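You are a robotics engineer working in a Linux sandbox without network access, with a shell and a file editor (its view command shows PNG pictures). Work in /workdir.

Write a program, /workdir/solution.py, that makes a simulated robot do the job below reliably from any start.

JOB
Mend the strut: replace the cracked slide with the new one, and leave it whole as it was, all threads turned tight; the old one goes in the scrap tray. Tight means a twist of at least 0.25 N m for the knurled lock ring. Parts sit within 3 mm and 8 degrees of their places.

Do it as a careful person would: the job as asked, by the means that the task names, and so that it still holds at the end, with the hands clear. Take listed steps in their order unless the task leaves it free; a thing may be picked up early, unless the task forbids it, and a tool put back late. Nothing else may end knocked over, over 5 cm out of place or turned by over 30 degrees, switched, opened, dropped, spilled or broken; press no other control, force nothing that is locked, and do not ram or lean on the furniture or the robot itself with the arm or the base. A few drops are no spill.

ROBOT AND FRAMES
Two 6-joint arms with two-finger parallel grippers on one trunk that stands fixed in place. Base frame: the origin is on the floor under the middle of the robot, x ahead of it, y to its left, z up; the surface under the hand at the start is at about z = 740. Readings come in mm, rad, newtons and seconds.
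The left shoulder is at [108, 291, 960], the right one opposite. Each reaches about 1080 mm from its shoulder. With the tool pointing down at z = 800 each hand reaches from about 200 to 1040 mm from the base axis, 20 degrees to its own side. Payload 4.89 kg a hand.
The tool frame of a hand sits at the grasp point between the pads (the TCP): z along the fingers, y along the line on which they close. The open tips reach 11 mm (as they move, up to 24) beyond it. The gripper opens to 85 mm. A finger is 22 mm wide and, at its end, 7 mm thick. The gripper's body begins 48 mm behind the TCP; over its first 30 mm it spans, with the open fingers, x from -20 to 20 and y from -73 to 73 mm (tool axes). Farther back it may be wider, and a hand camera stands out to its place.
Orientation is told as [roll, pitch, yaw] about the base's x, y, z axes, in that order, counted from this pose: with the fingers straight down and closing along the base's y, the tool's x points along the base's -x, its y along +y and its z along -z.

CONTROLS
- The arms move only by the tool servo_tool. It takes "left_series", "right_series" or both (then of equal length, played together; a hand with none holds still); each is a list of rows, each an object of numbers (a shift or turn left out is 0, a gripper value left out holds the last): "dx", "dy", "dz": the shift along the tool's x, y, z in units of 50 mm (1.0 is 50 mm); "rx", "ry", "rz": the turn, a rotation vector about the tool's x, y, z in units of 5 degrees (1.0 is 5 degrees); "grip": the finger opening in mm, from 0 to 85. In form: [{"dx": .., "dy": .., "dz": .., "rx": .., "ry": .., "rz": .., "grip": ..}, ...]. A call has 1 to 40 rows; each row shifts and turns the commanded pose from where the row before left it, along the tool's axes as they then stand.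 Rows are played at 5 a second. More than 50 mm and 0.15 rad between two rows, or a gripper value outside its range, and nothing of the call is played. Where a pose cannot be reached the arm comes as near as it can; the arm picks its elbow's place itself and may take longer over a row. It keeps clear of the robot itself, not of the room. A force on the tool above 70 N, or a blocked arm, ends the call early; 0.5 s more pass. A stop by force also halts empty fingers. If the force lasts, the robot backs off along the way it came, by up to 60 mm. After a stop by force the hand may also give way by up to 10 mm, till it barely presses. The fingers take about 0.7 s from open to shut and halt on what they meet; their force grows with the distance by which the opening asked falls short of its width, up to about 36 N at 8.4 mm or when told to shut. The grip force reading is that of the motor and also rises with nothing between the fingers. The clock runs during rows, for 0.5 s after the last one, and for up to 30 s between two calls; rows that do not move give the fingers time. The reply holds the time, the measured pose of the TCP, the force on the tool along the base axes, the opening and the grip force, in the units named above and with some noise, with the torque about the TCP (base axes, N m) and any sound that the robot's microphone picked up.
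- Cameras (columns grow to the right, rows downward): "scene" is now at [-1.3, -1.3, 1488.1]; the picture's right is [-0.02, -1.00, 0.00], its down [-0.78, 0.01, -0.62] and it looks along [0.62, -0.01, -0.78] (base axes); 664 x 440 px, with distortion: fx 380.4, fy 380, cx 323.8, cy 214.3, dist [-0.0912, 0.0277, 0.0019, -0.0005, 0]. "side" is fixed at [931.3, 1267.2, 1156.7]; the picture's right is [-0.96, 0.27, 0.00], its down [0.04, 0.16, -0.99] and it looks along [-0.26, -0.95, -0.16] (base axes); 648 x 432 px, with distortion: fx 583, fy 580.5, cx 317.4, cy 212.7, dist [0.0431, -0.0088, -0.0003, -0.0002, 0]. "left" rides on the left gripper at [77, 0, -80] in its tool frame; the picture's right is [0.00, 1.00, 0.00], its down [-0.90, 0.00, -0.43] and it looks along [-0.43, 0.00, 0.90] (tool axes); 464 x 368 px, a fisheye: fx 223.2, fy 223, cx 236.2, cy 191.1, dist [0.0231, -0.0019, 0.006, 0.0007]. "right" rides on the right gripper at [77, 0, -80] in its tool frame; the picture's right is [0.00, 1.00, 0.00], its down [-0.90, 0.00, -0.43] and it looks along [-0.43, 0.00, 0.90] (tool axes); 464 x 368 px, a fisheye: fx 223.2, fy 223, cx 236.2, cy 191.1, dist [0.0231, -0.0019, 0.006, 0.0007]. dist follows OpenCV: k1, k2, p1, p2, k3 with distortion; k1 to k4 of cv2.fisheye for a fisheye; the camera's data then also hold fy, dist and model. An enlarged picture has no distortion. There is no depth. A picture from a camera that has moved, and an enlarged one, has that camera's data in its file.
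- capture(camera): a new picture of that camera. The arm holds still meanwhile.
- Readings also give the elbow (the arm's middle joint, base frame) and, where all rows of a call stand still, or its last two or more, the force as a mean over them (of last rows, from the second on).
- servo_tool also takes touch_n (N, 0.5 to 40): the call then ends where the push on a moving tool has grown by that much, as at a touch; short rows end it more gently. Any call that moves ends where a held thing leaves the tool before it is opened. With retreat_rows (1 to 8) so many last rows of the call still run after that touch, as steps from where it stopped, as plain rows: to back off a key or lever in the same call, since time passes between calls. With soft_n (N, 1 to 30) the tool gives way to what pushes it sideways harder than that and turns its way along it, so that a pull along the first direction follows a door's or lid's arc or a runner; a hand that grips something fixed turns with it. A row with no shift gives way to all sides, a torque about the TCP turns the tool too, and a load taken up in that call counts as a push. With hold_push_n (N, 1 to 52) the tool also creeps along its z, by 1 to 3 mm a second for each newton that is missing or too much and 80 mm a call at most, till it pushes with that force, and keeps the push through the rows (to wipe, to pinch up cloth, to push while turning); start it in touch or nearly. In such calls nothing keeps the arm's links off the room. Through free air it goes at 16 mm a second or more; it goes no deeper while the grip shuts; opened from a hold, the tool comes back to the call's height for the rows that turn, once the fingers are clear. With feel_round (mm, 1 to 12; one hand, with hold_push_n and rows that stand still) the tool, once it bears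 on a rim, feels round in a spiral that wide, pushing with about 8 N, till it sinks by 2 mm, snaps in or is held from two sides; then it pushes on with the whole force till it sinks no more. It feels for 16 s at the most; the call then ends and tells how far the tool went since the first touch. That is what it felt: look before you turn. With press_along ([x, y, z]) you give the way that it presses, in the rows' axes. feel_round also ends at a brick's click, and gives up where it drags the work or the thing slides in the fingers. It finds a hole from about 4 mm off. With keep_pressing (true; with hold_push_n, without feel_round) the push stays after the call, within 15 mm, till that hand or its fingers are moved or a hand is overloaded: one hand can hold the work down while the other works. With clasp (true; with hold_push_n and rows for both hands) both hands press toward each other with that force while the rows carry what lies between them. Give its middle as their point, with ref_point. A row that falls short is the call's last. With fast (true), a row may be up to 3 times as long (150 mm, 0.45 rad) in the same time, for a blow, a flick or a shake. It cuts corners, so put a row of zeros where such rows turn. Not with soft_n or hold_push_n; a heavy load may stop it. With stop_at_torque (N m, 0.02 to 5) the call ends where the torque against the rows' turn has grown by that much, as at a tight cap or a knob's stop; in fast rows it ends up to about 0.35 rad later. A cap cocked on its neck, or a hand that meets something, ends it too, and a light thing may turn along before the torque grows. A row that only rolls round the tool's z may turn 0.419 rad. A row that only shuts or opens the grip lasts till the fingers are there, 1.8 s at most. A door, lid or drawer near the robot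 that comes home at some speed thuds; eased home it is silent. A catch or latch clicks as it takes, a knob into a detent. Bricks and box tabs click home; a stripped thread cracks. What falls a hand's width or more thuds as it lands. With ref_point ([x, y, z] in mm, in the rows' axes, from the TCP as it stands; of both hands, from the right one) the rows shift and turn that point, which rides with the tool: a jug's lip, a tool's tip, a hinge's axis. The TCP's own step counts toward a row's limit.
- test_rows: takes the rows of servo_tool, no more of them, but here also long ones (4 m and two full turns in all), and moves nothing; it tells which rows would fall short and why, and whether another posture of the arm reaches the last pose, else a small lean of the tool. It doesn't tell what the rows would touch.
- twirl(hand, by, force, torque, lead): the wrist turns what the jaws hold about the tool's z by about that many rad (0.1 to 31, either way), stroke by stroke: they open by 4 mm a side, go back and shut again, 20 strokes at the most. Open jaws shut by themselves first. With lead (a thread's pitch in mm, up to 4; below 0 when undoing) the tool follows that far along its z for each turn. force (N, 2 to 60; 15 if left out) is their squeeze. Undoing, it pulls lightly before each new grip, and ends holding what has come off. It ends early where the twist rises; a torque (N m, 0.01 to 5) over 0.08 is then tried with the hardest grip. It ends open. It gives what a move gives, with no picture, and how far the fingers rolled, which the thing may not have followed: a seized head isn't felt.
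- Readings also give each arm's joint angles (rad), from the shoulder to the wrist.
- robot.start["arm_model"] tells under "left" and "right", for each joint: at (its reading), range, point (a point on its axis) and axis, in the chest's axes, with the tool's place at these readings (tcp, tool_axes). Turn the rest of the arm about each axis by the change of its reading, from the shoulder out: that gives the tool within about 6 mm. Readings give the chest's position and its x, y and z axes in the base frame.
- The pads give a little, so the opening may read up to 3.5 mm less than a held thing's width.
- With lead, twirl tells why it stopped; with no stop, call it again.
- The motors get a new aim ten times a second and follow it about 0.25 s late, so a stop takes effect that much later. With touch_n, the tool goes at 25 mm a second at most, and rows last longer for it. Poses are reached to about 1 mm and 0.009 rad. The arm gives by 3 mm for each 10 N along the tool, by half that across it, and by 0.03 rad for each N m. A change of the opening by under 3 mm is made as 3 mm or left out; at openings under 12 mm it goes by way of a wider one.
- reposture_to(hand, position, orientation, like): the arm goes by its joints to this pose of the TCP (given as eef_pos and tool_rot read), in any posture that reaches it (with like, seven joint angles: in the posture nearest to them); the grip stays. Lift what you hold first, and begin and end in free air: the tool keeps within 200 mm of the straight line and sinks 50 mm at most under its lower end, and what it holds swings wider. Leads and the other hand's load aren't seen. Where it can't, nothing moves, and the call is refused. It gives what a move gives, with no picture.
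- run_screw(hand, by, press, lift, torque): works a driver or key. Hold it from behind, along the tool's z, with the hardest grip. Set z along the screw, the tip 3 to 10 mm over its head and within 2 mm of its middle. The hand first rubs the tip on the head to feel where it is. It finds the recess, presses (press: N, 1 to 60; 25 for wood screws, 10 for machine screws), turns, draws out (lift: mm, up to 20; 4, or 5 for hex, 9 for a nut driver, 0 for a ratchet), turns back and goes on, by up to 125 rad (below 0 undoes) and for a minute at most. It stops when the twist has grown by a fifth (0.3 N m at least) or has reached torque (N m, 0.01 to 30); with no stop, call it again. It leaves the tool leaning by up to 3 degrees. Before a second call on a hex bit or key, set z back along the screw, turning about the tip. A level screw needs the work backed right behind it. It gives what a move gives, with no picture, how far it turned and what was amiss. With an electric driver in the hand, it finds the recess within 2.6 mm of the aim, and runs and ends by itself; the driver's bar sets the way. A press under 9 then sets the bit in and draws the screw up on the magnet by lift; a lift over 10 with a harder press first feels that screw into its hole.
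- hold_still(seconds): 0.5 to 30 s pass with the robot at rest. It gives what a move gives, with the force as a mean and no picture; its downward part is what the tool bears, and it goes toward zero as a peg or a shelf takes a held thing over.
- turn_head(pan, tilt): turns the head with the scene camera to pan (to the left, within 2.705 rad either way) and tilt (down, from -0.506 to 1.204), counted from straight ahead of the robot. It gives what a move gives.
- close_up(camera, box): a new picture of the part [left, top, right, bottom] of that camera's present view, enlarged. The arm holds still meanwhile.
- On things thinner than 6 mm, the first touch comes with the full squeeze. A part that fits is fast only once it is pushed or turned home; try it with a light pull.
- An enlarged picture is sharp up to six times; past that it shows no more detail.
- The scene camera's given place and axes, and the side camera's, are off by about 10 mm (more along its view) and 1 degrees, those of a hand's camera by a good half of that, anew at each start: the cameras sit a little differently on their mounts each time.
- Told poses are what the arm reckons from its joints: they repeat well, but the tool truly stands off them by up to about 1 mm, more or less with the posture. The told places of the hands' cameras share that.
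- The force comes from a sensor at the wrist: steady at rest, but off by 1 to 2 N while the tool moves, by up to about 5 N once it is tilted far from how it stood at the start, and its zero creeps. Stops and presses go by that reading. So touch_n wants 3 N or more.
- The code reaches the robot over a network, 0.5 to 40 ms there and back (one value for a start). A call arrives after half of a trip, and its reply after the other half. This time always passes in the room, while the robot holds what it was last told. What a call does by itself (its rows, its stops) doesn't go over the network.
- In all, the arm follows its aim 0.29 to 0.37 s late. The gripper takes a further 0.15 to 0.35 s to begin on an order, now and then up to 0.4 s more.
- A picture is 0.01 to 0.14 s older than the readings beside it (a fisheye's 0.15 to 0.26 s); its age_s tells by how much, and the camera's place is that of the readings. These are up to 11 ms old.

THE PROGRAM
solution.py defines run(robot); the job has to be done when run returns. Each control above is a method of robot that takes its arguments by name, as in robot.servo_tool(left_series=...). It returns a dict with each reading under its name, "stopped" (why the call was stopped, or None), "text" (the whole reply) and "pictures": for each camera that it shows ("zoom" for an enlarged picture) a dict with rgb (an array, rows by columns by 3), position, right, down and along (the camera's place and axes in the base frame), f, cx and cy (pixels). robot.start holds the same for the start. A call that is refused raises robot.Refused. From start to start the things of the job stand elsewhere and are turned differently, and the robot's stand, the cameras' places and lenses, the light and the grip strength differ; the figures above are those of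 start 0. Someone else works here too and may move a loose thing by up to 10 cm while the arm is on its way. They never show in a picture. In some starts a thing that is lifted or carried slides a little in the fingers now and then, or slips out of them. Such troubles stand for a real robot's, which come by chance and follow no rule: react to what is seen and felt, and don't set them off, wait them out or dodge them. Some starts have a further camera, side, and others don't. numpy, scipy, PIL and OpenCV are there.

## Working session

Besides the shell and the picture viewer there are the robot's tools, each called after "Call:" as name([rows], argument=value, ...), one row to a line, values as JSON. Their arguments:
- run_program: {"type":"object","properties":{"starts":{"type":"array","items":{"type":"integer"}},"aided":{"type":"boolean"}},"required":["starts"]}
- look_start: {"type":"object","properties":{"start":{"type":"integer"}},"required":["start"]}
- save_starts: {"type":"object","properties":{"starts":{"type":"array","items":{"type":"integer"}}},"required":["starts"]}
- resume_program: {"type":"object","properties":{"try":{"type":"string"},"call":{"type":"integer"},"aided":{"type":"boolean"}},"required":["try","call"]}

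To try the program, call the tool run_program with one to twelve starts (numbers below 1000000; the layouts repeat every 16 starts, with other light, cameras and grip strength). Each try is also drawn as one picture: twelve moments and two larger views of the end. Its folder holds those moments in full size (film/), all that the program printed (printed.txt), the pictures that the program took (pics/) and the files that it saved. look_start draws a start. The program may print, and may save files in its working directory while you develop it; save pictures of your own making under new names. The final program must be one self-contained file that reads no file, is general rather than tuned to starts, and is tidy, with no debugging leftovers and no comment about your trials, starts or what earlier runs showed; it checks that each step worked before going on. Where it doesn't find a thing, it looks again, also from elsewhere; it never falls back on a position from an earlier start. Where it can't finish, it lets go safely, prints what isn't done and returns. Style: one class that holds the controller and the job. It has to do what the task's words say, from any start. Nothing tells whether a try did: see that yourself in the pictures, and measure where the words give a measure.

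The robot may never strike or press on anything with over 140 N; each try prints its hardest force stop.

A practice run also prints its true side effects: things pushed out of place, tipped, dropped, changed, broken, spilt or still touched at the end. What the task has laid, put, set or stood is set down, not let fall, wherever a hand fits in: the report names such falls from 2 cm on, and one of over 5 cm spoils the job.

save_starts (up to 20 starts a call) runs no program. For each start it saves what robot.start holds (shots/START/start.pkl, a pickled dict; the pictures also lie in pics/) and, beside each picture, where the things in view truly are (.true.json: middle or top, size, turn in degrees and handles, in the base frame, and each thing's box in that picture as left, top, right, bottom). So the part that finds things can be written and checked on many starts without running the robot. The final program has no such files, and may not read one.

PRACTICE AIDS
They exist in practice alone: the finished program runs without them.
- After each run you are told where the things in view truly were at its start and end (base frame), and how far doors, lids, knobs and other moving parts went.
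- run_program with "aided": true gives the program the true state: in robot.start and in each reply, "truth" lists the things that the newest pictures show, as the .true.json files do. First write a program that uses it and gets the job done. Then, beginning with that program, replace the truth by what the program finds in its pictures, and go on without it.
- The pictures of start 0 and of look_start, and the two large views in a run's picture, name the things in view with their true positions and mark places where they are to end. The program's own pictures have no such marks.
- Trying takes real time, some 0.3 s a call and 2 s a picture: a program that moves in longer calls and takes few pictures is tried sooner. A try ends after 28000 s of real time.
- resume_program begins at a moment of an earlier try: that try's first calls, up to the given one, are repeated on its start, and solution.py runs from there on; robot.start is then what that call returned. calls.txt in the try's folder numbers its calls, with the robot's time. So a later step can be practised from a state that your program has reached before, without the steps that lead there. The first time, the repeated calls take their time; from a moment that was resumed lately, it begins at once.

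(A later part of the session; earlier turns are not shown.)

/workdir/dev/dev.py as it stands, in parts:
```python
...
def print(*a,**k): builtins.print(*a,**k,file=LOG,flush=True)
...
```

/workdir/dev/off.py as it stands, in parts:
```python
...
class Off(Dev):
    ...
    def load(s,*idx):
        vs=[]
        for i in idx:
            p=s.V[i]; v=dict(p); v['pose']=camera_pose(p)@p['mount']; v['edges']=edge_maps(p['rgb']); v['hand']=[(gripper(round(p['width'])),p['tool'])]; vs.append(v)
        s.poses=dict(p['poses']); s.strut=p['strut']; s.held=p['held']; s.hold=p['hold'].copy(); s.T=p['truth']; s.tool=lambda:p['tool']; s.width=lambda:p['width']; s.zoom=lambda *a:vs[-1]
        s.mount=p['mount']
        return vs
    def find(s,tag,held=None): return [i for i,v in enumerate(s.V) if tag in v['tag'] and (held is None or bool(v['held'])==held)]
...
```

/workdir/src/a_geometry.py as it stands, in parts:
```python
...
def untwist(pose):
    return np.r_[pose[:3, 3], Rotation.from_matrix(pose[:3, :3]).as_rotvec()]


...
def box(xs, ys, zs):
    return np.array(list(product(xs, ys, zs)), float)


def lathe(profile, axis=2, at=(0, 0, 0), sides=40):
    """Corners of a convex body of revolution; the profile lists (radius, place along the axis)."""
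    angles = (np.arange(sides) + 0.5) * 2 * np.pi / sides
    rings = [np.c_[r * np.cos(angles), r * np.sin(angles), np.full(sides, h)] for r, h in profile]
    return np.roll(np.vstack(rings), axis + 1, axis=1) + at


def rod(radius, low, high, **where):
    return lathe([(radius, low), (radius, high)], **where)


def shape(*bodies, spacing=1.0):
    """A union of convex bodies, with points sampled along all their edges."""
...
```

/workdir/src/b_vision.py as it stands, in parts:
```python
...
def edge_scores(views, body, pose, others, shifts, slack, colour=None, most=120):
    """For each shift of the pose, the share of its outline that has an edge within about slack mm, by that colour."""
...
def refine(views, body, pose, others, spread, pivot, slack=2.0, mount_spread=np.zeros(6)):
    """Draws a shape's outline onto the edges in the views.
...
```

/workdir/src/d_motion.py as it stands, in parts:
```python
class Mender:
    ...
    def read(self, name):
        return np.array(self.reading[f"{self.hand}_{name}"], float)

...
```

```bash
cd /workdir; cat src/f_parts.py
```

```text
    # ------------------------------------------------------------ finding parts

    def middle(self, name):
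        return apply(self.poses[name], PARTS[name].middle)

    def on_post(self, name):
        offset = apply(inv(self.strut), self.poses[name][:3, 3])
        return name not in ("tube", "pin") and norm(offset[:2]) < 4 and offset[2] > 45

    def on_strut(self, name):
        return name in self.poses and (self.on_post(name) or norm((self.poses[name] - self.seat(name))[:3, 3]) < 24)

    def match(self, name, views, guesses, shifts, anchor, axes, spread, slack=1.5):
        """The best (score, pose) of a part near the shifted guesses. spread counts along the axes, at the anchor."""
        body, others = SHAPES[name], self.things(name)
        colour = None if name == "tube" else PARTS[name].colour
        if self.held not in (None, name):
            others.append((SHAPES[self.held], self.tool() @ self.hold))
        rough, fine = [], []
        for guess in guesses:
            scores = edge_scores(views, body, guess, others, shifts, slack, colour)
            rough.append((scores.max(), frame(shifts[scores.argmax()]) @ guess))
        for _, pose in sorted(rough, key=lambda item: -item[0])[:3]:
            pivot = (frame(yaw=yaw_of(pose)) if axes is None else axes).copy()
            pivot[:3, 3] = apply(pose, anchor)
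            pose, _ = refine(views, body, pose, others, spread, pivot, slack)
            fine.append((edge_scores(views, body, pose, others, np.zeros((1, 3)), 0.4, colour)[0], pose))
        return max(fine, key=lambda item: item[0])

    def match_on_post(self, name, views, pose, yaws, rises):
        guesses = [pose @ frame(yaw=yaw) for yaw in ([0] if name in ROUND else yaws)]
        return self.match(name, views, guesses, np.outer(rises, UP), (0, 0, 0), None,
                          [0.3, 0.3, 2, 0.004, 0.004, 0 if name in ROUND else 0.1], 1)

    def match_loose(self, name, views, pose, yaws, reach, tilt=0.015):
        middle = PARTS[name].middle
        guesses = [turned(pose, apply(pose, middle), UP, yaw) for yaw in ([0] if name in ROUND and pose[2, 2] > 0.9 else yaws)]
        shifts = plane_grid((0, 0, 0), reach, max(1.5, reach / 10)).reshape(-1, 3)
        spread = [3, 3, 40 * tilt, tilt, tilt, 0 if len(guesses) == 1 and name in ROUND else 0.1]
        score, pose = self.match(name, views, guesses, shifts, middle, None, spread, max(1.5, reach / 12))
        if name == "tube" and not self.on_strut(name):
            guesses = [pose @ frame(roll=roll) for roll in range(-90, 90, 8)]
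            guesses = [guess if guess[2, 2] > 0 else guess @ frame(roll=180) for guess in guesses]
            shifts = box((-1.5, 0, 1.5), np.arange(-9, 9.5), [0]) @ frame(yaw=yaw_of(pose))[:3, :3].T
            score, pose = self.match(name, views, guesses, shifts, (20, 0, 0), None, [2, 2, 0.5, 0.1, 0.005, 0.03], 0.8)
        return score, pose

    def sight(self, name, views):
        """Measures a part where it is thought to be. Returns whether it was there."""
        pose, step = self.poses[name], 400 / PARTS[name].size
        if self.on_post(name):
            pose = frame(self.at(0, 0, 0) * [1, 1, 0] + UP * pose[2, 3], yaw_of(pose))
            score, pose = self.match_on_post(name, views, pose, np.arange(-4, 5) * step, np.arange(-6, 6.5))
        else:
            score, pose = self.match_loose(name, views, pose, np.arange(-3, 4) * step, 12)
        if score > FOUND:
            self.poses[name] = pose
        return score > FOUND

    def close_look(self, name):
        focus, size = close_range(name)
        return self.zoom(apply(self.poses[name], focus), size + 15)

    def close_views(self, point, size, turns=(0, -90, 90, 180)):
        """Two enlarged pictures of a place, from different sides."""
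        views = []
        for turn in turns:
            view = self.look_at(point, 130 + 0.7 * size, self.heading() + turn, size) if len(views) < 2 else None
            views += [view] if view else []
        return views

    def hunt(self, name, near):
        """Looks for a part that isn't where it was: at its seat, round a place, and then all over the mat."""
        self.poses.pop(name, None)
        if norm((near - self.seat(name)[:3, 3])[:2]) < 120 and self.found_seated(name):
            return
        tried = []
        for spots in ([near] * 2, [self.at(u, 30, 0) for u in (-200, 100, 100, 400)]):
            views = [self.look_at(np.r_[spot[:2], BENCH], 420, self.heading() - 90 * (k % 2)) for k, spot in enumerate(spots)]
            if self.found_loose(name, [view for view in views if view], near, tried):
                return
        raise RuntimeError(f"the {name} can't be found")

    def found_seated(self, name):
        seat, part = self.seat(name), PARTS[name]
        if not all(self.on_strut(other) for other in self.below(name)):
            return False
        views = self.close_views(apply(seat, part.middle) + 10 * UP, part.size + 40)
        if name in ("tube", "pin"):
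            score, pose = max((self.match_loose(name, views, frame(rise * UP) @ seat, [0], 20, 0.05) for rise in (0, 8, 16)),
                              key=lambda item: item[0])
        else:
            score, pose = self.match_on_post(name, views, seat, range(0, 360, 6), np.arange(-2, 30))
        if score > FOUND:
            self.poses[name] = pose
        return score > FOUND

    def found_loose(self, name, views, near, tried):
        """Takes a close look at the places in the views that have the part's colour, the likeliest first."""
        part = PARTS[name]
        known = [(UPRIGHTS, self.strut), *self.things("stand", "tray")]
        spots = sweep(views, footprint(name), self.at(50, -30, 0), 520, range(0, 180, 6 if name == "tube" else 30), 4, 8, known)
        for score, spot in sorted(spots, key=lambda item: norm((item[1][:3, 3] - near)[:2]) / 2000 - item[0])[:4]:
            point = spot[:3, 3]
            if score < 0.15 or any(norm(point - other) < 25 for other in tried):
                continue
            tried.append(point)
            point = point + UP * self.floor_at(point)
            close = self.close_views(point + 12 * UP, part.size + 60)
            score, pose = max((self.match_loose(name, close, frame(point, yaw) @ resting(name, rest),
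                                                np.arange(0, 180, 600 / part.size), 30, 0.04)
                               for rest in part.rests[:1 if name == "tube" else None] for yaw in (0, 180)),
                              key=lambda item: item[0] + 0.05 * item[1][2, 2])
            if score > FOUND:
                self.poses[name] = pose
                return True
        return False

    def floor_at(self, point):
        """How high above the mat a thing rests there."""
        for name in ("stand", "tray"):
            if name in self.poses:
                floor = SHAPES[name].solids[0].corners
                if np.all(np.abs(apply(inv(self.poses[name]), point) - floor.mean(0))[:2] < np.ptp(floor, axis=0)[:2] / 2):
                    return floor[:, 2].max()
        return 0

    def below(self, name):
        """The parts that have to be on the strut before this one."""
        slide = "old slide" if self.on_strut("old slide") else "new slide"
        return [] if "slide" in name else [slide, *STACK[1:STACK.index(name)]]

    def look_in_hand(self):
        """Measures how the part sits between the fingers. Returns the picture."""
        name, tool = self.held, self.tool()
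        pose, anchor = tool @ self.hold, apply(inv(self.hold), (0, 0, 15))
        focus, size = close_range(name)
        views = [self.zoom(apply(pose, focus), size)]
        axes, rolls, spread = tool.copy(), [0], np.array([0.6, 0.4, 0.4, 0.004, 0.008, 0.006])
        if name in LENGTHWISE:
            along = pose[:3, LENGTHWISE[name]]
            axes[:3, :3] = Rotation.align_vectors([along, tool[:3, 1]], np.eye(3)[:2])[0].as_matrix()
            anchor = anchor * np.eye(3)[LENGTHWISE[name]]
            rolls, spread[3:5] = range(-18, 19, 6), (0.06, 0.02)
        pinched = apply(pose, anchor)
        guesses = [turned(pose, pinched, axes[:3, 0], roll) for roll in rolls]
        kept, pose = self.match(name, views, guesses, np.zeros((1, 3)), anchor, axes, spread, 1)
        guesses = [turned(pose, pinched, tool[:3, 1], pitch) for pitch in range(-30, 31, 5)]
        shifts = box(np.arange(-18, 19, 1.5), [0], np.arange(-27, 16, 1.5)) @ tool[:3, :3].T
        slid, other = self.match(name, views, guesses, shifts, anchor, axes, np.maximum(spread, [3, 0, 3, 0, 0.1, 0]))
        self.report(kept, pose, slid, other)
        if max(kept, slid) < FOUND:
            raise RuntimeError(f"the {name} is not seen where it should be in the hand")
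        points = SHAPES[name].points[::10]
        points = points[norm(points - focus, axis=1) < size / 2]
        pixels = [project(views[0], apply(inv(views[0]["pose"]) @ guess, points)) for guess in (pose, other)]
        moved = norm(pixels[1] - pixels[0], axis=1).mean() * size / len(views[0]["rgb"])
        self.report("moved", moved)
        self.hold = inv(tool) @ (other if slid > kept + (0.12 if moved > 0.9 else 0.04 if name == "tube" else 1) else pose)
        return views

    def report(self, *args):
        pass

    # ------------------------------------------------------------ taking and setting down

    def approachable(self, name, tool, width):
        return all(self.clear(frame(rise * UP) @ tool, width + GAPE, 0.5, [name]) for rise in (0, 20, 40, HOVER))

    def ranked(self, options, *poses):
        """The grasps that come from above at all these poses, those that suit them best first."""
        def cost(item):
            k, grasp = item
            return k / len(options) + sum(np.hypot(lean / 40, slant / 10) for lean, slant in tilts[k])

        tilts = [[(angle_between(tool[:3, 2], -UP), abs(angle_between(tool[:3, 1], UP) - 90))
                  for tool in (pose @ grasp.pose for pose in poses)] for grasp in options]
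        usable = [(k, grasp) for k, grasp in enumerate(options) if all(lean < 70 for lean, _ in tilts[k])]
        return [grasp for _, grasp in sorted(usable, key=cost)]

    def grasp_for(self, name, *goals):
        """A grasp in which the part can be taken, and fitted at the goals; or None."""
        poses = [self.poses[name], *goals]
        for grasp in self.ranked(PARTS[name].fitting, poses[0]):
            if all(self.approachable(name, pose @ grasp.pose, grasp.width) for pose in poses):
                return grasp
        return None

    def free_spots(self, name, rest):
        """Poses in which the part can rest on the bare mat, the handiest first."""
        lying, spot = resting(name, rest), np.r_[PARTS[name].spot, 0]
        feet = dots(SHAPES[name], lying, 60)[:, :3]
        options = product(plane_grid(spot, 260, 20).reshape(-1, 3), around(45))
        found = []
        for place, yaw in sorted(options, key=lambda item: norm(item[0] - spot) + abs(item[1]) / 2.5):
            cells = np.clip(apply(frame(place, yaw), feet)[:, :2] / 5 + 100, 0, 200).round().astype(int)
            if self.room[cells[:, 0], cells[:, 1]].min() >= 20:
                pose = self.strut @ frame(place, yaw) @ lying
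                balls = dots(SHAPES[name], pose, 60)
                if all(gap(balls + [0, 0, 0, 25 * (other == "new slide")], SHAPES[other], self.poses[other]) > 16
                       for other in self.poses if other != name):
                    found.append(pose)
            if len(found) == 60:
                break
        return found

    def take(self, name, grasp):
        """Takes the part, after a last look from above it."""
        part, planned = PARTS[name], self.poses[name]
        hover = frame(HOVER * UP) @ planned @ grasp.pose
        self.grip(min(grasp.width + GAPE, 85))
        self.travel(self.beside(hover))
        views = [self.zoom(self.middle(name), part.size + 20)]
        self.travel(hover)
        views.append(self.close_look(name))
        if not self.sight(name, views):
            self.hunt(name, apply(planned, part.middle))
        change = untwist(inv(planned) @ self.poses[name])
        tool = self.poses[name] @ grasp.pose
        if norm(change[:3]) > 8 or norm(change[3:]) > 0.45 or not self.approachable(name, tool, grasp.width):
            raise RuntimeError(f"the {name} has moved")
        self.force_zero = self.read("ft_force")
        self.go(frame(35 * UP) @ tool, 15, rest=0)
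        if self.ease(tool, 6, 5) > 2:
            raise RuntimeError(f"something is in the way at the {name}")
        self.play([])
        self.hold = inv(self.tool()) @ self.poses[name]
        self.grip(0)
        if not -4 < self.width() - grasp.width < 2.5:
            raise RuntimeError(f"the fingers have missed the {name}")
        self.held, self.held_width = name, self.width()
        self.hold[1, 3] -= (self.hold @ grasp.pose)[1, 3]

    def beside(self, tool):
        options = [frame(rise * UP) @ tool @ frame((0, y, 0)) for rise in (15, 60) for y in (-60, 60)]
        return next((pose for pose in options if self.clear(pose, self.width(), 12)), tool)

    def bring(self, pose):
        """Carries the held part to a pose, by how it is seen to sit in the hand. Returns that picture."""
        self.travel(pose @ inv(self.hold))
        self.check_grip()
        views = self.look_in_hand()
        self.force_zero = self.read("ft_force")
        return views

    def lower(self, pose, force=3):
        """Lowers the held part till it rests. Returns how far above the pose that is."""
        tool = pose @ inv(self.hold)
        if self.ease(frame(6 * UP) @ tool, 2 * force, 5) < 2:
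            self.ease(frame(-4 * UP) @ tool, force, 1)
        return self.tool()[2, 3] - tool[2, 3]

    def release(self):
        """Lets go of the part and draws back."""
        if self.held:
            self.poses[self.held] = self.tool() @ self.hold
        self.grip(min(self.width() + GAPE, 85))
        self.held = None
        self.shift(HOVER * UP, 15)

    def set_down(self, goals):
        """Sets the held part down at the first of the poses that suits the hand."""
        name = self.held
        for _ in range(3):
            goal = next((pose for pose in goals if self.approachable(name, pose @ inv(self.hold), self.width())), None)
            if goal is None:
                break
            self.bring(frame(35 * UP) @ goal)
            if self.approachable(name, goal @ inv(self.hold), self.width()):
                self.go(frame(30 * UP) @ goal @ inv(self.hold), 10, rest=1)
                if self.lower(goal) < 3:
                    self.release()
                    self.poses[name] = goal
                    return
                self.shift(40 * UP, 10)
                goals = [pose for pose in goals if norm((pose - goal)[:3, 3]) > 50]
        raise RuntimeError(f"there is no place to set the {name} down")

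    def park(self):
        self.set_down(self.free_spots(self.held, PARTS[self.held].rests[0]))

    def rearrange(self, name):
        """Takes a part that lies awkwardly and sets it down the right way up, or nearer to that."""
        part, pose = PARTS[name], self.poses[name]
        present = np.argmax([resting(name, rest)[2, :3] @ pose[2, :3] for rest in part.rests])
        for rest in part.rests[:max(present + (pose[2, 2] < -0.8) * 2, 1)]:
            spots = self.free_spots(name, rest)
            for grasp in self.ranked(part.loose, pose, resting(name, rest))[:150]:
                tool = pose @ grasp.pose
                if (self.approachable(name, tool, grasp.width)
                        and gap(dots(SHAPES[name], pose), gripper(round(grasp.width + GAPE)), tool) > 2
                        and any(self.approachable(name, spot @ grasp.pose, grasp.width) for spot in spots)):
                    self.take(name, grasp)
                    self.shift(40 * UP, 10)
                    return self.set_down(spots)
        raise RuntimeError(f"the {name} lies where the fingers can't take it")
```

```bash
cd /workdir; cat src/g_job.py
```

```text
    # ------------------------------------------------------------ the ring's thread

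    def stroke_range(self):
        """The yaws between which the hand can turn over the post, the clockwise end first."""
        def free(yaw):
            return self.clear(self.over_ring(yaw), 50, 2, ["ring", "collar"])

        yaws = np.degrees(np.arctan2(*(self.at(0, 0, 0) - self.shoulder())[1::-1])) + np.arange(-130, 131, 10)
        runs = [list(run) for usable, run in groupby(yaws, free) if usable]
        longest = max(runs, key=len, default=[])
        if len(longest) < 4:
            raise RuntimeError("the hand has no room to turn the ring")
        return longest[0], longest[-1]

    def over_ring(self, yaw, rise=0):
        return frame(self.at(0, 0, 147 + rise), yaw) @ DOWN

    def regrip_ring(self, yaw, rise):
        """Lets go of the ring and takes it again at that yaw. Returns the twist that the wrist reads without load."""
        self.held = None
        self.grip(50)
        self.spin(self.over_ring(yaw, rise), 0.4)
        self.force_zero, zero = self.read("ft_force"), self.read("ft_torque")[2]
        self.grip(0)
        if abs(self.width() - 38) > 4:
            raise RuntimeError("the fingers have missed the ring")
        return zero

    def unscrew(self):
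        """Turns the ring until it comes off its thread at a light pull."""
        low, high = self.stroke_range()
        rise, lead = self.poses["ring"][2, 3] - self.seat("ring")[2, 3], PITCH * (high - low) / 360
        rise = rise * (rise > 2)
        for _ in range(int(8 * 360 / (high - low))):
            self.regrip_ring(low, rise)
            rise = min(rise + lead, THREAD)
            self.spin(self.over_ring(high, rise), 0.3)
            if rise == THREAD:
                if self.ease(self.eased_off(self.over_ring(high, rise + 10), UP), 11, 1.5) < 4:
                    self.held, self.held_width = "ring", self.width()
                    self.hold = inv(PARTS["ring"].fitting[0].pose)
                    return
                self.go(self.over_ring(high, rise))
        raise RuntimeError("the ring does not come off its thread")

    def tighten(self):
        """Runs the ring down its thread and turns it tight."""
        low, high = self.stroke_range()
        rise, lead = self.poses["ring"][2, 3] - self.seat("ring")[2, 3], PITCH * (high - low) / 360
        for _ in range(int(8 * 360 / (high - low))):
            self.regrip_ring(high, rise)
            rise = max(rise - lead, 0)
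            self.go(self.over_ring(high, rise - 0.5), rest=0)
            if self.spin(self.over_ring(low, rise - 0.5), 0.25 if rise > 1.5 else 0.12, stop_at_torque=0.12):
                if self.twist_home(self.regrip_ring(high, 0)) >= TIGHT:
                    self.release()
                    self.poses["ring"] = self.seat("ring")
                    return
        raise RuntimeError("the ring does not get tight")

    def twist_home(self, zero):
        """Turns on in small steps while the twist grows. Returns the greatest twist."""
        twists = [0]
        while max(twists) < 1.25 * TIGHT and len(twists) < 16 and len(twists) - np.argmax(twists) < 5:
            self.play([self.aim @ frame(yaw=2), self.aim @ frame(yaw=4)], rest=2)
            twists.append(self.read("ft_torque")[2] - zero)
        self.report("twists", twists)
        return max(twists)

    # ------------------------------------------------------------ taking apart

    def draw_off(self, name):
        """Draws the held part clear of the strut."""
        if name == "ring" and self.poses[name][2, 3] < self.seat(name)[2, 3] + THREAD + 3:
            self.unscrew()
        if name == "cap":
            self.shift(24 * UP, 3, rest=1)
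        by = {"pin": 32 * self.strut[:3, 1], "tube": 45 * UP}.get(name)
        if by is None:
            by = UP * (self.at(0, 0, POST_TOP + 15) - (self.tool() @ self.hold)[:3, 3])[2]
        goal = frame(by) @ self.aim
        for force in (12, 20, 30):
            if self.ease(goal, force, 5) < 3:
                return self.check_grip()
            goal = self.eased_off(goal, by)
        raise RuntimeError(f"the {name} is stuck")

    def eased_off(self, goal, way):
        """The goal, shifted across the way by as much as the hand is being pushed aside."""
        force, way = self.force(), way / norm(way)
        return frame(np.clip(0.15 * (force - way * (force @ way)), -1.5, 1.5)) @ goal

    def fetch(self, name, *goals):
        """Takes the part from wherever it is, in a grasp that also suits the goals."""
        if name not in self.poses:
            self.hunt(name, self.at(0, 0, 0))
        for _ in range(4):
            upright = self.poses[name][2, 2] > (0.4 if name == "tube" else 0.9)
            grasp = self.grasp_for(name, *goals) if upright else None
            if grasp:
                self.take(name, grasp)
                if self.on_strut(name):
                    return self.draw_off(name)
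                self.shift(40 * UP, 10, rest=1)
                return self.check_grip()
            self.rearrange(name)
        raise RuntimeError(f"the {name} can't be brought into a good grasp")

    def remove(self, name):
        if self.on_strut(name) or name not in self.poses or norm(self.middle(name)[:2] - self.at(60, 0, 0)[:2]) < 60:
            self.fetch(name)
            self.park()

    def sight_tray(self):
        """Measures the tray from above; where it isn't seen, looks along the whole mat."""
        spots = [self.poses["tray"][:3, 3]] if "tray" in self.poses else []
        for spot in [*spots, *[self.at(u, 30, 0) for u in (-250, 100, 400)]]:
            view = self.look_at(spot, 330, self.heading() - 90) or self.look_at(spot, 330, self.heading())
            if view and self.find_furniture("tray", [view]):
                return
        raise RuntimeError("the scrap tray can't be found")

    def in_tray(self, name):
        return name in self.poses and np.all(np.abs(apply(inv(self.poses["tray"]), self.middle(name))) < [60, 45, 32])

    def scrap(self, name):
        """Sets the old slide down in the scrap tray."""
        self.fetch(name)
        self.sight_tray()
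        self.check_grip()
        lying = resting(name, PARTS[name].rests[0])
        self.set_down([frame(apply(self.poses["tray"], (x, 0, 4)), self.heading() + yaw) @ lying
                       for x in (0, -15, 15) for yaw in around(30)])
        self.inspect(name)
        self.sight_tray()
        if not self.in_tray(name):
            raise RuntimeError("the old slide is not in the tray")

    # ------------------------------------------------------------ putting together

    def require_clear(self, name, pose):
        if not self.clear(pose @ inv(self.hold), self.width(), 0.3, [name]):
            raise RuntimeError(f"the {name} has slid too far in the fingers")

    def slip_on(self, name):
        """Slips the held part over the post and down to its seat."""
        seat = self.seat(name)
        over = frame(UP * (self.at(0, 0, POST_TOP) - seat[:3, 3])[2]) @ seat
        for _ in range(3):
            self.bring(frame(20 * UP) @ over)
            self.require_clear(name, seat)
            self.go(frame(5 * UP) @ over @ inv(self.hold), 5, rest=1)
            if self.ease(frame(-10 * UP) @ over @ inv(self.hold), 8, 1.5) < 3:
                break
            self.shift(15 * UP, 5, rest=1)
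        else:
            raise RuntimeError(f"the {name} does not go over the post")
        seat = frame(UP * {"ring": THREAD, "cap": 5}.get(name, 0)) @ seat
        for force in (3, 5, 8):
            seat = self.eased_off(seat, UP)
            if self.lower(seat, force) < 2:
                break
        if name == "cap":
            self.press_cap()
        self.release()

    def press_cap(self):
        home = (self.seat("cap") @ inv(self.hold))[2, 3]
        for force in (12, 20, 30, 40, 50):
            self.play([], rest=5, hold_push_n=force)
            self.report("press", force, self.tool()[2, 3] - home)
            if "click" in self.reading["text"]:
                break
        self.shift(0.3 * self.force()[2] * UP, 3)

    def sight_fork(self, views):
        """The slide's pose as it shows in the same picture as the part that has to go into its fork."""
        score, pose = self.match("new slide", views, [self.poses["new slide"]], np.zeros((1, 3)), (0, 0, 0), None,
                                 [0.3, 0.5, 0.2, 0.002, 0.002, 0.02], 1)
        self.report("fork", score, pose)
        return pose if score > FOUND else self.poses["new slide"]

    def lay_tube(self):
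        """Lowers the tube's tongue into the fork, and then its far end into the cradle."""
        for aside in (0, 0, 0.6, -0.6, 1.2, -1.2):
            expected = self.poses["new slide"]
            views = self.bring(expected @ frame((30, 0, 16 + 34)))
            self.require_clear("tube", self.seat("tube"))
            fork = self.sight_fork(views)
            entry = fork @ frame((30.5, aside, 16))
            self.go(frame(28 * UP) @ entry @ inv(self.hold), 3)
            if self.ease(frame(17 * UP) @ entry @ inv(self.hold), 3, 0.8) < 2:
                seat = frame(fork[:3, 3], self.heading()) @ frame((30, aside, 16))
                short = seat @ frame((-1, 0, 0))
                self.go(frame(17 * UP) @ short @ inv(self.hold), 1, turn=0.01, rest=1)
                height = self.lower(short)
                if height < 8:
                    self.go(frame((height + 0.5) * UP) @ seat @ inv(self.hold), 1, rest=1)
                    return self.release()
            self.go(frame(34 * UP) @ entry @ inv(self.hold), 4, rest=1)
        raise RuntimeError("the tube does not go into the fork")

    def push_pin(self):
        """Pushes the pin through the fork and the tongue, up to its flange."""
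        for u, z in ((0, 0), (0, 0), (0, 0.9), (0, -0.9), (0.9, 0), (-0.9, 0)):
            views = self.bring(self.poses["new slide"] @ frame((30, 32, 16)))
            self.require_clear("pin", self.seat("pin"))
            goal = self.sight_fork(views) @ frame((30 + u, -2, 16 + z)) @ inv(self.hold)
            way = -self.strut[:3, 1]
            self.go(frame(-29 * way) @ goal, 3)
            for force in (4, 6, 9):
                if self.ease(goal, force, 1.5) < 3.5:
                    return self.release()
                goal = self.eased_off(goal, way)
            self.go(frame(-34 * way) @ goal, 4, rest=1)
        raise RuntimeError("the pin does not go through its holes")

    def inspect(self, name):
        """Looks at a part that has just been let go."""
        views = [self.close_look(name)]
        self.travel(self.beside(self.aim))
        views.append(self.zoom(self.middle(name), PARTS[name].size + 20))
        if not self.sight(name, views):
            self.hunt(name, self.middle(name))

    def sits_right(self, name, rise=0):
        if name not in self.poses:
            return False
        offset = inv(self.seat(name)) @ self.poses[name]
        axis = {"pin": 1, "spacer": 2, "ring": 2}.get(name, 0)
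        turn = angle_between(offset[:3, axis], np.eye(3)[axis])
        turn = min(turn, 180 - turn) if name == "cap" else turn
        return norm(offset[:3, 3] - rise * UP) < 2.6 and turn < {"pin": 6, "tube": 2}.get(name, 4)

    def install(self, name):
        """Puts the part in its place on the strut and checks that it sits right."""
        rises = np.arange(THREAD + 1) if name == "ring" else [0]
        if not any(self.sits_right(name, rise) for rise in rises):
            self.fetch(name, self.seat(name))
            if name == "tube":
                self.lay_tube()
            elif name == "pin":
                self.push_pin()
            else:
                self.slip_on(name)
            self.inspect(name)
        if name == "ring" and any(self.sits_right(name, rise) for rise in rises):
            self.travel(self.over_ring(self.stroke_range()[1], HOVER))
            self.grip(50)
            self.go(self.over_ring(self.stroke_range()[1], THREAD), 10)
            self.tighten()
            self.inspect(name)
        if not self.sits_right(name):
            raise RuntimeError(f"the {name} does not sit right")

    # ------------------------------------------------------------ the job

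    def recover(self):
        """After a step has failed: leaves the hand empty and above the work, and finds what it held."""
        self.play([])
        name = self.held
        if name and self.width() > self.held_width - 5:
            self.poses[name] = self.tool() @ self.hold
            if self.on_strut(name):
                self.draw_off(name)
            self.park()
        else:
            place = self.tool()[:3, 3]
            self.held = None
            self.grip(min(max(self.width() + GAPE, 40), 85))
            self.shift(np.clip(self.at(0, 0, 230)[2] - place[2], 0, HOVER) * UP, 15)
            if name:
                self.hunt(name, place)

    def persist(self, step, name):
        """Does a step, and tries it again if something goes wrong."""
        trouble = None
        for _ in range(7):
            try:
                if trouble:
                    self.recover()
                return step(name)
            except (RuntimeError, self.robot.Refused) as error:
                trouble = error
                print(f"{name}: {trouble}")
        raise RuntimeError(trouble)

    def work(self):
        self.find_strut()
        self.survey()
        if not self.found_loose("new slide", self.overview, self.at(300, 0, 0), []):
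            self.hunt("new slide", self.at(300, 0, 0))
        for name in STACK[:0:-1]:
            self.persist(self.remove, name)
        self.persist(self.scrap, "old slide")
        for name in ["new slide", *STACK[1:]]:
            self.persist(self.install, name)
```

```bash
cd /workdir; for f in dev/dev.py dev/x3.py dev/x4.py dev/resume.py dev/sub.py dev/off.py dev/t7.py dev/t9.py dev/t8.py; do echo "--- $f"; cat $f; done; ls runs; nproc; free -g
```

```text
--- dev/dev.py


# ================= dev helpers
import pickle, time, builtins, traceback
LOG=None
def print(*a,**k): builtins.print(*a,**k,file=LOG,flush=True)
np.set_printoptions(precision=2,suppress=True,linewidth=200)
TN={'old slide':'cracked slide','new slide':'new slide','tube':'brace tube','pin':'brace pin','spacer':'spacer sleeve','collar':'strap collar','ring':'knurled lock ring','cap':'eye cap','tray':'scrap tray','leaflet':'strut leaflet'}
def ypr(T): return Rotation.from_matrix(T[:3,:3]).as_euler('xyz',degrees=True)[::-1].round(1)
class Dev(Mender):
    def __init__(s,robot):
        super().__init__(robot); s.views=[]; s.T={}; s.tag=''; s.note(robot.start)
        for f in ('capture','close_up'):
            def wrap(g):
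                def h(**k):
                    r=g(**k); s.note(r); return r
                return h
            try: setattr(robot,f,wrap(getattr(robot,f)))
            except Exception as e: print('nowrap',e)
    def note(s,r):
        for t in r.get('truth',[]) or []:
            if 'centre' in t: s.T[t['name']]=t
    def view(s,picture):
        v=super().view(picture)
        s.views.append(dict(picture,tool=s.tool(),width=s.width(),tag=s.tag,mount=s.mount,gain=s.gain,poses=dict(s.poses),held=s.held,hold=s.hold,truth=dict(s.T),strut=s.strut))
        return v
    def truth(s,*names):
        for n in names:
            t=s.T.get(TN[n])
            if t: print('   T',n,apply(inv(s.strut),t['centre']).round(1),round((t['yaw']-s.heading())%360-180,1),t['tilt'])
    def rel(s,T):
        t=inv(s.strut)@T; return f'{t[:3,3].round(1)} {ypr(t)}'
    def log(s,tag):
        r=s.reading
        extra=[l for l in r['text'].split('\n') if not l.startswith(('t:','left','right','chest','head','truth'))]
        print(f"{r['t']:.1f} {tag}: p",s.rel(s.tool()@DOWN) if s.strut is not None else '','F',((s.strut[:3,:3].T if s.strut is not None else np.eye(3))@s.read('ft_force')).round(1),'Mz',s.read('ft_torque')[2],'w',s.width(),' | '.join(x[:70] for x in extra))
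    def save(s): pickle.dump(s.views,open('views.pkl','wb'))
    def report(s,*a):
        if (isinstance(a[0],str) and a[0]=='moved'): print(f' moved {a[1]:.1f}')
        elif isinstance(a[0],str): print('   ',*[s.rel(x) if getattr(x,'shape',0)==(4,4) else np.round(x,2) if not isinstance(x,str) else x for x in a])
        else:
            P=s.tool()@s.hold; f=lambda Q:(lambda d:np.r_[d[:3],np.degrees(d[3:])].round(1))(untwist(inv(s.tool()@frame((0,0,15)))@Q@inv(P)@s.tool()@frame((0,0,15))))
            print(f'    inhand {s.held} kept {a[0]:.2f} {f(a[1])} slid {a[2]:.2f} {f(a[3])}',end='')
    def match_on_post(s,n,*a):
        r=super().match_on_post(n,*a); print(f'    post {n} {r[0]:.2f} {s.rel(r[1])}',s.err(n,r[1])); return r
    def match_loose(s,n,*a):
        r=super().match_loose(n,*a); print(f'    loose {n} {r[0]:.2f} {s.rel(r[1])}',s.err(n,r[1])); return r
    def err(s,n,P):
        t=s.T.get(TN[n]); c={'tube':(94,0,0),'pin':(0,10.7,0),'collar':(-10.3,0,7),'cap':(0,0,27),'old slide':(13.7,0,15),'new slide':(13.7,0,15)}.get(n,PARTS[n].middle)
        if not t: return ''
        return f"err {(s.strut[:3,:3].T@(apply(P,c)-t['centre'])).round(1)} {(yaw_of(P)-t['yaw'])%360-180:.0f} tilt {t['tilt']}"
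    def ease(s,goal,force,step):
        r=super().ease(goal,force,step)
        if r>1.5: s.log(f'  ease f{force} short {r:.1f}')
        return r
    def persist(s,step,name):
        print(f"== {s.reading['t']:.0f}s {step.__name__} {name}"); s.tag=step.__name__+' '+name
        s.states.append(dict(t=s.reading['t'],step=s.tag,hand=s.hand,strut=s.strut,mount=s.mount,gain=s.gain,lens=dict(s.lens,rgb=np.zeros(s.lens['rgb'].shape,np.uint8)),poses=dict(s.poses),room=s.room.astype(np.uint8),aim=s.aim)); pickle.dump(s.states,open('states.pkl','wb'))
        try: return super().persist(step,name)
        finally: s.save()
    states=[]
    def restore(s,blob):
        import zlib,base64
        d=pickle.loads(zlib.decompress(base64.b64decode(blob))); d.pop('t'); d.pop('step'); s.__dict__.update(d)
    def play(s,*a,**k):
        r=super().play(*a,**k)
        t=s.reading['text']
        if 'heard' in t or (r and 'touch_n' not in k): s.log('  play '+str(r)[:60])
        return r

def guarded(m,f):
    global LOG; LOG=open('log.txt','w'); t0=time.process_time()
    try: f()
    except Exception as e: print(traceback.format_exc()); builtins.print('FAILED',repr(e)[:100])
    m.save(); print('cpu',time.process_time()-t0,'t',m.reading['t'])
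--- dev/x3.py
def run(robot):
    m=Dev(robot); guarded(m,m.work)
--- dev/x4.py
def run(robot):
    m=Dev(robot); m.restore(BLOB)
    def f():
        for n in STACK[1:]: m.persist(m.install,n)
    guarded(m,f)
--- dev/resume.py
# usage: python3 dev/resume.py RUN "step name"  -> writes dev/state.py (BLOB), prints call number
import sys,pickle,zlib,base64,re
S=pickle.load(open(f'/workdir/runs/{sys.argv[1]}/states.pkl','rb')); d=[x for x in S if x['step']==sys.argv[2]][int(sys.argv[3]) if len(sys.argv)>3 else 0]
open('/workdir/dev/state.py','w').write('BLOB=%r\n'%base64.b64encode(zlib.compress(pickle.dumps(d,4))).decode())
L=open(f'/workdir/runs/{sys.argv[1]}/calls.txt').read().split('\n')
print(d['t'],[l[:60] for l in L if any(abs(float(x)-d['t'])<0.11 for x in re.findall(r'(\d+\.\d+) s',l))])
--- dev/sub.py
import glob
def sub(old,new,count=1):
    hits=[f for f in sorted(glob.glob('/workdir/src/*.py')) if old in open(f).read()]
    assert len(hits)==1,(old[:60],hits)
    s=open(hits[0]).read(); assert count==0 or s.count(old)==count,(old[:60],s.count(old))
    open(hits[0],'w').write(s.replace(old,new))
def redef(name,new):
    """replace a whole def (method or function) by new text"""
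    import re
    for f in sorted(glob.glob('/workdir/src/*.py')):
        L=open(f).read().split('\n')
        for i,l in enumerate(L):
            m=re.match(r'( *)def '+name+r'\(',l)
            if m and len(m[1])==len(new.lstrip('\n'))-len(new.lstrip()) or (m and not new.strip()):
                j=i+1
                while j<len(L) and (not L[j].strip() or len(L[j])-len(L[j].lstrip())>len(m[1])): j+=1
                k=j
                while not L[k-1].strip(): k-=1
                L[i:(k if new.strip() else j)]=new.strip('\n').split('\n') if new.strip() else []
                open(f,'w').write('\n'.join(L)); return
    raise KeyError(name)
--- dev/off.py
import sys,glob,pickle,json
exec(''.join(open(f).read() for f in sorted(glob.glob('/workdir/src/*.py')))+open('/workdir/dev/dev.py').read())
src=open('/workdir/dev/vt.py').read(); exec(src[src.index('def overlay'):src.index("exec(open('/workdir/src/c_models")])
class Off(Dev):
    def __init__(s,run):
        s.V=pickle.load(open(f'/workdir/runs/{run}/views.pkl','rb')); s.views=[]
    def load(s,*idx):
        vs=[]
        for i in idx:
            p=s.V[i]; v=dict(p); v['pose']=camera_pose(p)@p['mount']; v['edges']=edge_maps(p['rgb']); v['hand']=[(gripper(round(p['width'])),p['tool'])]; vs.append(v)
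        s.poses=dict(p['poses']); s.strut=p['strut']; s.held=p['held']; s.hold=p['hold'].copy(); s.T=p['truth']; s.tool=lambda:p['tool']; s.width=lambda:p['width']; s.zoom=lambda *a:vs[-1]
        s.mount=p['mount']
        return vs
    def find(s,tag,held=None): return [i for i,v in enumerate(s.V) if tag in v['tag'] and (held is None or bool(v['held'])==held)]
    def draw(s,v,sc=1,box=None,edges=False):
        th=[(SHAPES[n],P) for n,P in s.poses.items() if n!=s.held and n!='leaflet']
        if s.held: th.append((SHAPES[s.held],s.tool()@s.hold))
        im=overlay(v,th,sc=sc,edges=edges)
        return im if box is None else im[int(box[1]*sc):int(box[3]*sc),int(box[0]*sc):int(box[2]*sc)]
--- dev/t7.py
exec(open('dev/vt.py').read())
V=pickle.load(open(f'runs/{sys.argv[1]}/views.pkl','rb'))
def mk(p):
    v=dict(p); v['pose']=camera_pose(p)@p['mount']; v['edges']=edge_maps(p['rgb']); v['hand']=[(gripper(round(p['width'])),p['tool'])]; return v
if len(sys.argv)<3:
    print([(i,v['tag'][:3]+v['tag'][-5:],'H' if v['held'] else '') for i,v in enumerate(V)][:int(200)])
else:
    ims=[]
    for i in map(int,sys.argv[2].split(',')):
        v=mk(V[i]); th=[(SHAPES[n],P) for n,P in v['poses'].items() if n!=v['held'] and n!='leaflet']
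        if v['held']: th.append((SHAPES[v['held']],v['tool']@v['hold']))
        im=overlay(v,th,sc=1) if len(sys.argv)<4 else v['rgb'].copy()
        cv2.putText(im,f"{i} {v['tag']}",(4,14),0,.5,(255,255,0),1); ims.append(im)
    sheet(ims,'view/a.png',4 if len(ims)>4 else len(ims))
--- dev/t9.py
exec(open('dev/off.py').read())
V=pickle.load(open('runs/016_start9/views.pkl','rb')); S,M=pickle.load(open('view/pm.pkl','rb'))
def mk(p): return dict(p,pose=camera_pose(p)@M,edges=edge_maps(p['rgb']),hand=[],gain=np.ones(3))
def fitdims(vs,make,x0,pose,steps,spread,rounds=3):
    x=np.array(x0,float); Z=np.zeros((1,3))
    def ev(x,pose):
        b=shape(*make(*x)); p,_=refine(vs,b,pose,[],spread,pose,1.0); return edge_scores(vs,b,p,[],Z,0.15,None,400)[0],p
    best,pose=ev(x,pose)
    for r in range(rounds):
        for k in range(len(x)):
            for d in (steps[k],-steps[k]):
                while True:
                    y=x.copy(); y[k]+=d/2**r; s,p=ev(y,pose)
                    if s>best+1e-3: best,x,pose=s,y,p
                    else: break
    print(round(best,3),x.round(2)); return shape(*make(*x)),pose
vs=[mk(p) for p in V if p['tag']=='pin']
def pin(rs,tip,ch,rf,f1,rn,n1,end,c2): return [lathe([(rs-ch,tip),(rs,tip+1.5*ch),(rs,10)],axis=1),rod(rf,10,f1,axis=1,sides=8),rod(rn,f1,n1,axis=1),lathe([(rf,n1),(rf,end-c2),(rf-c2,end)],axis=1,sides=8)]
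P=S@frame((-100,92,7.5)); b=SHAPES['pin']; sh=plane_grid((0,0,0),20,1).reshape(-1,3)
sc=[(edge_scores(vs,b,P@frame(yaw=y),[],sh,1),y) for y in range(-10,11,3)]; s,y=max(sc,key=lambda a:a[0].max()); P=frame(sh[s.argmax()])@P@frame(yaw=y)
b,P=fitdims(vs,pin,[2.9,-15,.8,8.1,13.1,5.4,20,36,1],P,[.2,.5,.3,.2,.3,.3,.3,.4,.3],[2,2,2,.03,.03,.05])
print(ypr(inv(S)@P),(inv(S)@P)[:3,3])
ims=[overlay(v,[(b,P)],sc=1.5) for v in vs[:3]]
sheet(ims,'view/a.png',3)
--- dev/t8.py
exec(open('dev/off.py').read())
ims=[]
for run,n in (('021_start9','spacer'),('020_start1','spacer'),('020_start1','cap')):
    m=Off(run); i=m.find(n,True)[0]; v,=m.load(i); m.look_in_hand()
    r=m.draw(v,2.6,(110,70,360,350),edges=True); ims.append(r)
sheet(ims,'view/a.png',3)
002_start15
003_start1
004_start0
005_start0
006_start0
007_start0
008_start9
009_start9
010_start9
011_start9
012_start0
013_start0
014_start9
015_start9
016_start9
018_start0
018_start1
019_start9
020_start0
020_start1
020_start2
020_start9
021_start9
2
               total        used        free      shared  buff/cache   available
Mem:               3           0           3           0           0           3
Swap:              0           0           0
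```

View /workdir/view/a.png

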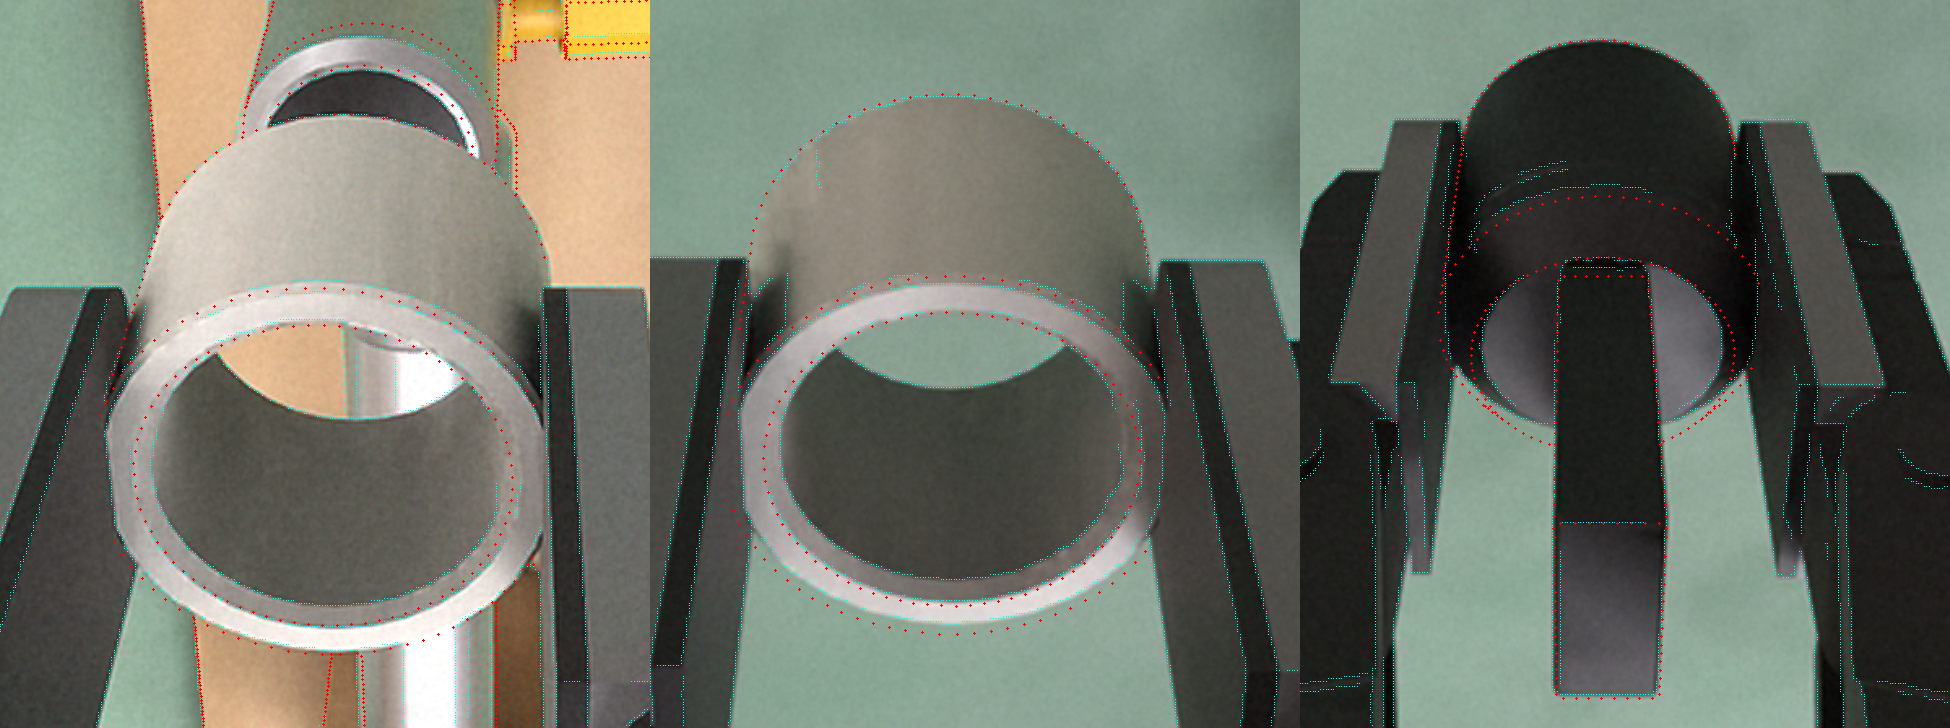

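```bash
cd /workdir; cat > dev/t10.py <<'EOF'
exec(open('dev/off.py').read())
# dimension fit with per-view-group poses
def groups(n):
    G=[]
    for run in ('021_start9','020_start9','020_start1','020_start2','019_start9'):
        m=Off(run)
        idx=m.find(n)
        k=0
        while k<len(idx):
            i=idx[k]; p=m.V[i]
            if p['held']==n:
                G.append((run,'hand',m.load(i),p['tool']@p['hold'])); k+=1
            elif k+2<len(idx) and not m.V[idx[k+1]]['held'] and n in m.V[idx[k+2]]['poses'] and m.V[idx[k+2]]['held']==n:
                G.append((run,'free',m.load(i,idx[k+1]),m.V[idx[k+2]]['poses'][n])); k+=2
            else: k+=1
    return G
def fitdims(G,make,x0,steps,rounds=3):
    x=np.array(x0,float); Z=np.zeros((1,3))
    def ev(x,show=False):
        b=shape(*make(*x)); out=[]
        for run,kind,vs,pose in G:
            p,_=refine(vs,b,pose,[],[.7,.7,.7,.005,.005,.02],pose,1.0); out.append(edge_scores(vs,b,p,[],Z,0.15,None,300)[0])
            if show: print(run,kind,round(out[-1],2),untwist(inv(pose)@p)[:3])
        return np.mean(out)
    best=ev(x,True)
    for r in range(rounds):
        for k in range(len(x)):
            for d in (steps[k],-steps[k]):
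                while True:
                    y=x.copy(); y[k]+=d/2**r; s=ev(y)
                    if s>best+1e-3: best,x=s,y
                    else: break
    print(round(best,3),x.round(2)); ev(x,True); return shape(*make(*x))
n=sys.argv[1]
G=groups(n)
if n=='spacer':
    b=fitdims(G,lambda r,rt,ri,h:[lathe([(rt,0),(r,1.5),(r,h-1.5),(rt,h)]),rod(ri,-0.1,h+.1)],[15,14.6,12.2,22],[.2,.2,.2,.3])
if n=='cap':
    b=fitdims(G,lambda r,h,rt,ht,a,w,top:[rod(r,0,h),lathe([(r,h),(rt,ht)]),box((-a,a),(-w,w),(ht,top))],[15.1,25,11.3,30,9.8,3.9,54],[.2,.6,.3,.3,.2,.1,.3])
EOF
(time python3 dev/t10.py spacer) > /tmp/a.txt 2>&1 &
(time python3 dev/t10.py cap) > /tmp/b.txt 2>&1 ; wait; cat /tmp/a.txt /tmp/b.txt
```

```text
021_start9 free 0.7 [-0.25 -0.06  0.83]
021_start9 hand 0.6 [-0.41  0.39  0.58]
021_start9 hand 0.65 [-0.37  0.01  0.54]
021_start9 free 0.74 [-0.35 -0.08  0.91]
021_start9 hand 0.58 [-0.41  0.44  0.42]
021_start9 hand 0.63 [-0.34  0.37  0.34]
021_start9 free 0.71 [-0.38 -0.1   0.82]
021_start9 hand 0.59 [-0.43  0.89  0.62]
021_start9 hand 0.61 [-0.45  0.02  0.87]
021_start9 free 0.76 [-0.43 -0.09  0.95]
021_start9 hand 0.61 [-0.74  0.53  0.2 ]
021_start9 hand 0.59 [-0.45  0.52  0.52]
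021_start9 free 0.69 [-0.28 -0.06  0.83]
021_start9 hand 0.61 [-0.41  0.72  0.44]
021_start9 hand 0.59 [-0.54  0.03  0.58]
021_start9 free 0.71 [-0.26 -0.06  0.86]
021_start9 hand 0.59 [-0.55  0.56  0.4 ]
021_start9 hand 0.57 [-0.44  0.39  0.51]
021_start9 free 0.73 [-0.34 -0.08  0.88]
021_start9 hand 0.63 [-0.53  0.57  0.19]
020_start9 free 0.55 [-0.22  0.01 -0.12]
020_start9 hand 0.62 [-0.63  0.85 -0.12]
020_start1 free 0.52 [-0.44  0.    0.4 ]
020_start1 hand 0.66 [-0.67  0.71 -0.69]
020_start2 free 0.53 [-0.17 -0.07  0.17]
020_start2 hand 0.69 [-0.45  0.26 -0.35]
019_start9 free 0.54 [-0.18  0.02 -0.19]
019_start9 hand 0.6 [-0.13  0.46  0.56]
0.683 [15.1  14.6  12.45 22.6 ]
021_start9 free 0.71 [-0.18 -0.    0.12]
021_start9 hand 0.69 [-0.26  0.37 -0.16]
021_start9 hand 0.73 [-0.27  0.   -0.18]
021_start9 free 0.74 [-0.27 -0.04  0.13]
021_start9 hand 0.67 [-0.25  0.45 -0.31]
021_start9 hand 0.72 [-0.21  0.34 -0.4 ]
021_start9 free 0.74 [-0.23 -0.03  0.  ]
021_start9 hand 0.69 [-0.34  0.87 -0.05]
021_start9 hand 0.71 [-0.38  0.03  0.24]
021_start9 free 0.75 [-0.31 -0.04  0.14]
021_start9 hand 0.7 [-0.61  0.5  -0.53]
021_start9 hand 0.68 [-0.34  0.51 -0.17]
021_start9 free 0.7 [-0.19 -0.01  0.09]
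021_start9 hand 0.69 [-0.3   0.7  -0.27]
021_start9 hand 0.7 [-0.5   0.02 -0.05]
021_start9 free 0.72 [-0.2  -0.02  0.13]
021_start9 hand 0.67 [-0.46  0.54 -0.3 ]
021_start9 hand 0.68 [-0.46  0.45 -0.05]
021_start9 free 0.72 [-0.25 -0.03  0.1 ]
021_start9 hand 0.7 [-0.36  0.56 -0.58]
020_start9 free 0.57 [-0.08  0.03 -0.19]
020_start9 hand 0.68 [-0.47  0.84 -0.9 ]
020_start1 free 0.52 [-0.37  0.06 -0.11]
020_start1 hand 0.68 [-0.37  0.63 -1.55]
020_start2 free 0.53 [-0.06  0.   -0.14]
020_start2 hand 0.72 [-0.21  0.24 -1.2 ]
019_start9 free 0.58 [-0.04  0.05 -0.24]
019_start9 hand 0.7 [-0.08  0.5  -0.09]

real	0m23.332s
user	0m22.042s
sys	0m1.043s
020_start9 free 0.69 [-0.42 -0.09  1.11]
020_start9 hand 0.7 [-0.22  0.6   0.71]
020_start1 free 0.71 [-0.35 -0.15  1.06]
020_start1 hand 0.67 [-0.18  0.33  0.1 ]
020_start2 free 0.69 [-0.48 -0.23  1.09]
020_start2 hand 0.62 [-0.3   0.14  0.03]
019_start9 free 0.72 [-0.37 -0.07  1.2 ]
019_start9 hand 0.72 [-0.15  0.65  0.02]
0.771 [15.35 25.   11.   29.17  9.6   3.9  54.  ]
020_start9 free 0.81 [-0.19 -0.03  1.03]
020_start9 hand 0.76 [0.06 0.56 0.65]
020_start1 free 0.8 [-0.12 -0.06  0.9 ]
020_start1 hand 0.77 [0.14 0.33 0.02]
020_start2 free 0.74 [-0.26 -0.16  0.87]
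020_start2 hand 0.7 [-0.02  0.13 -0.02]
019_start9 free 0.8 [-0.2  -0.03  1.07]
019_start9 hand 0.78 [ 0.19  0.61 -0.13]

real	0m13.558s
user	0m12.774s
sys	0m0.547s
```

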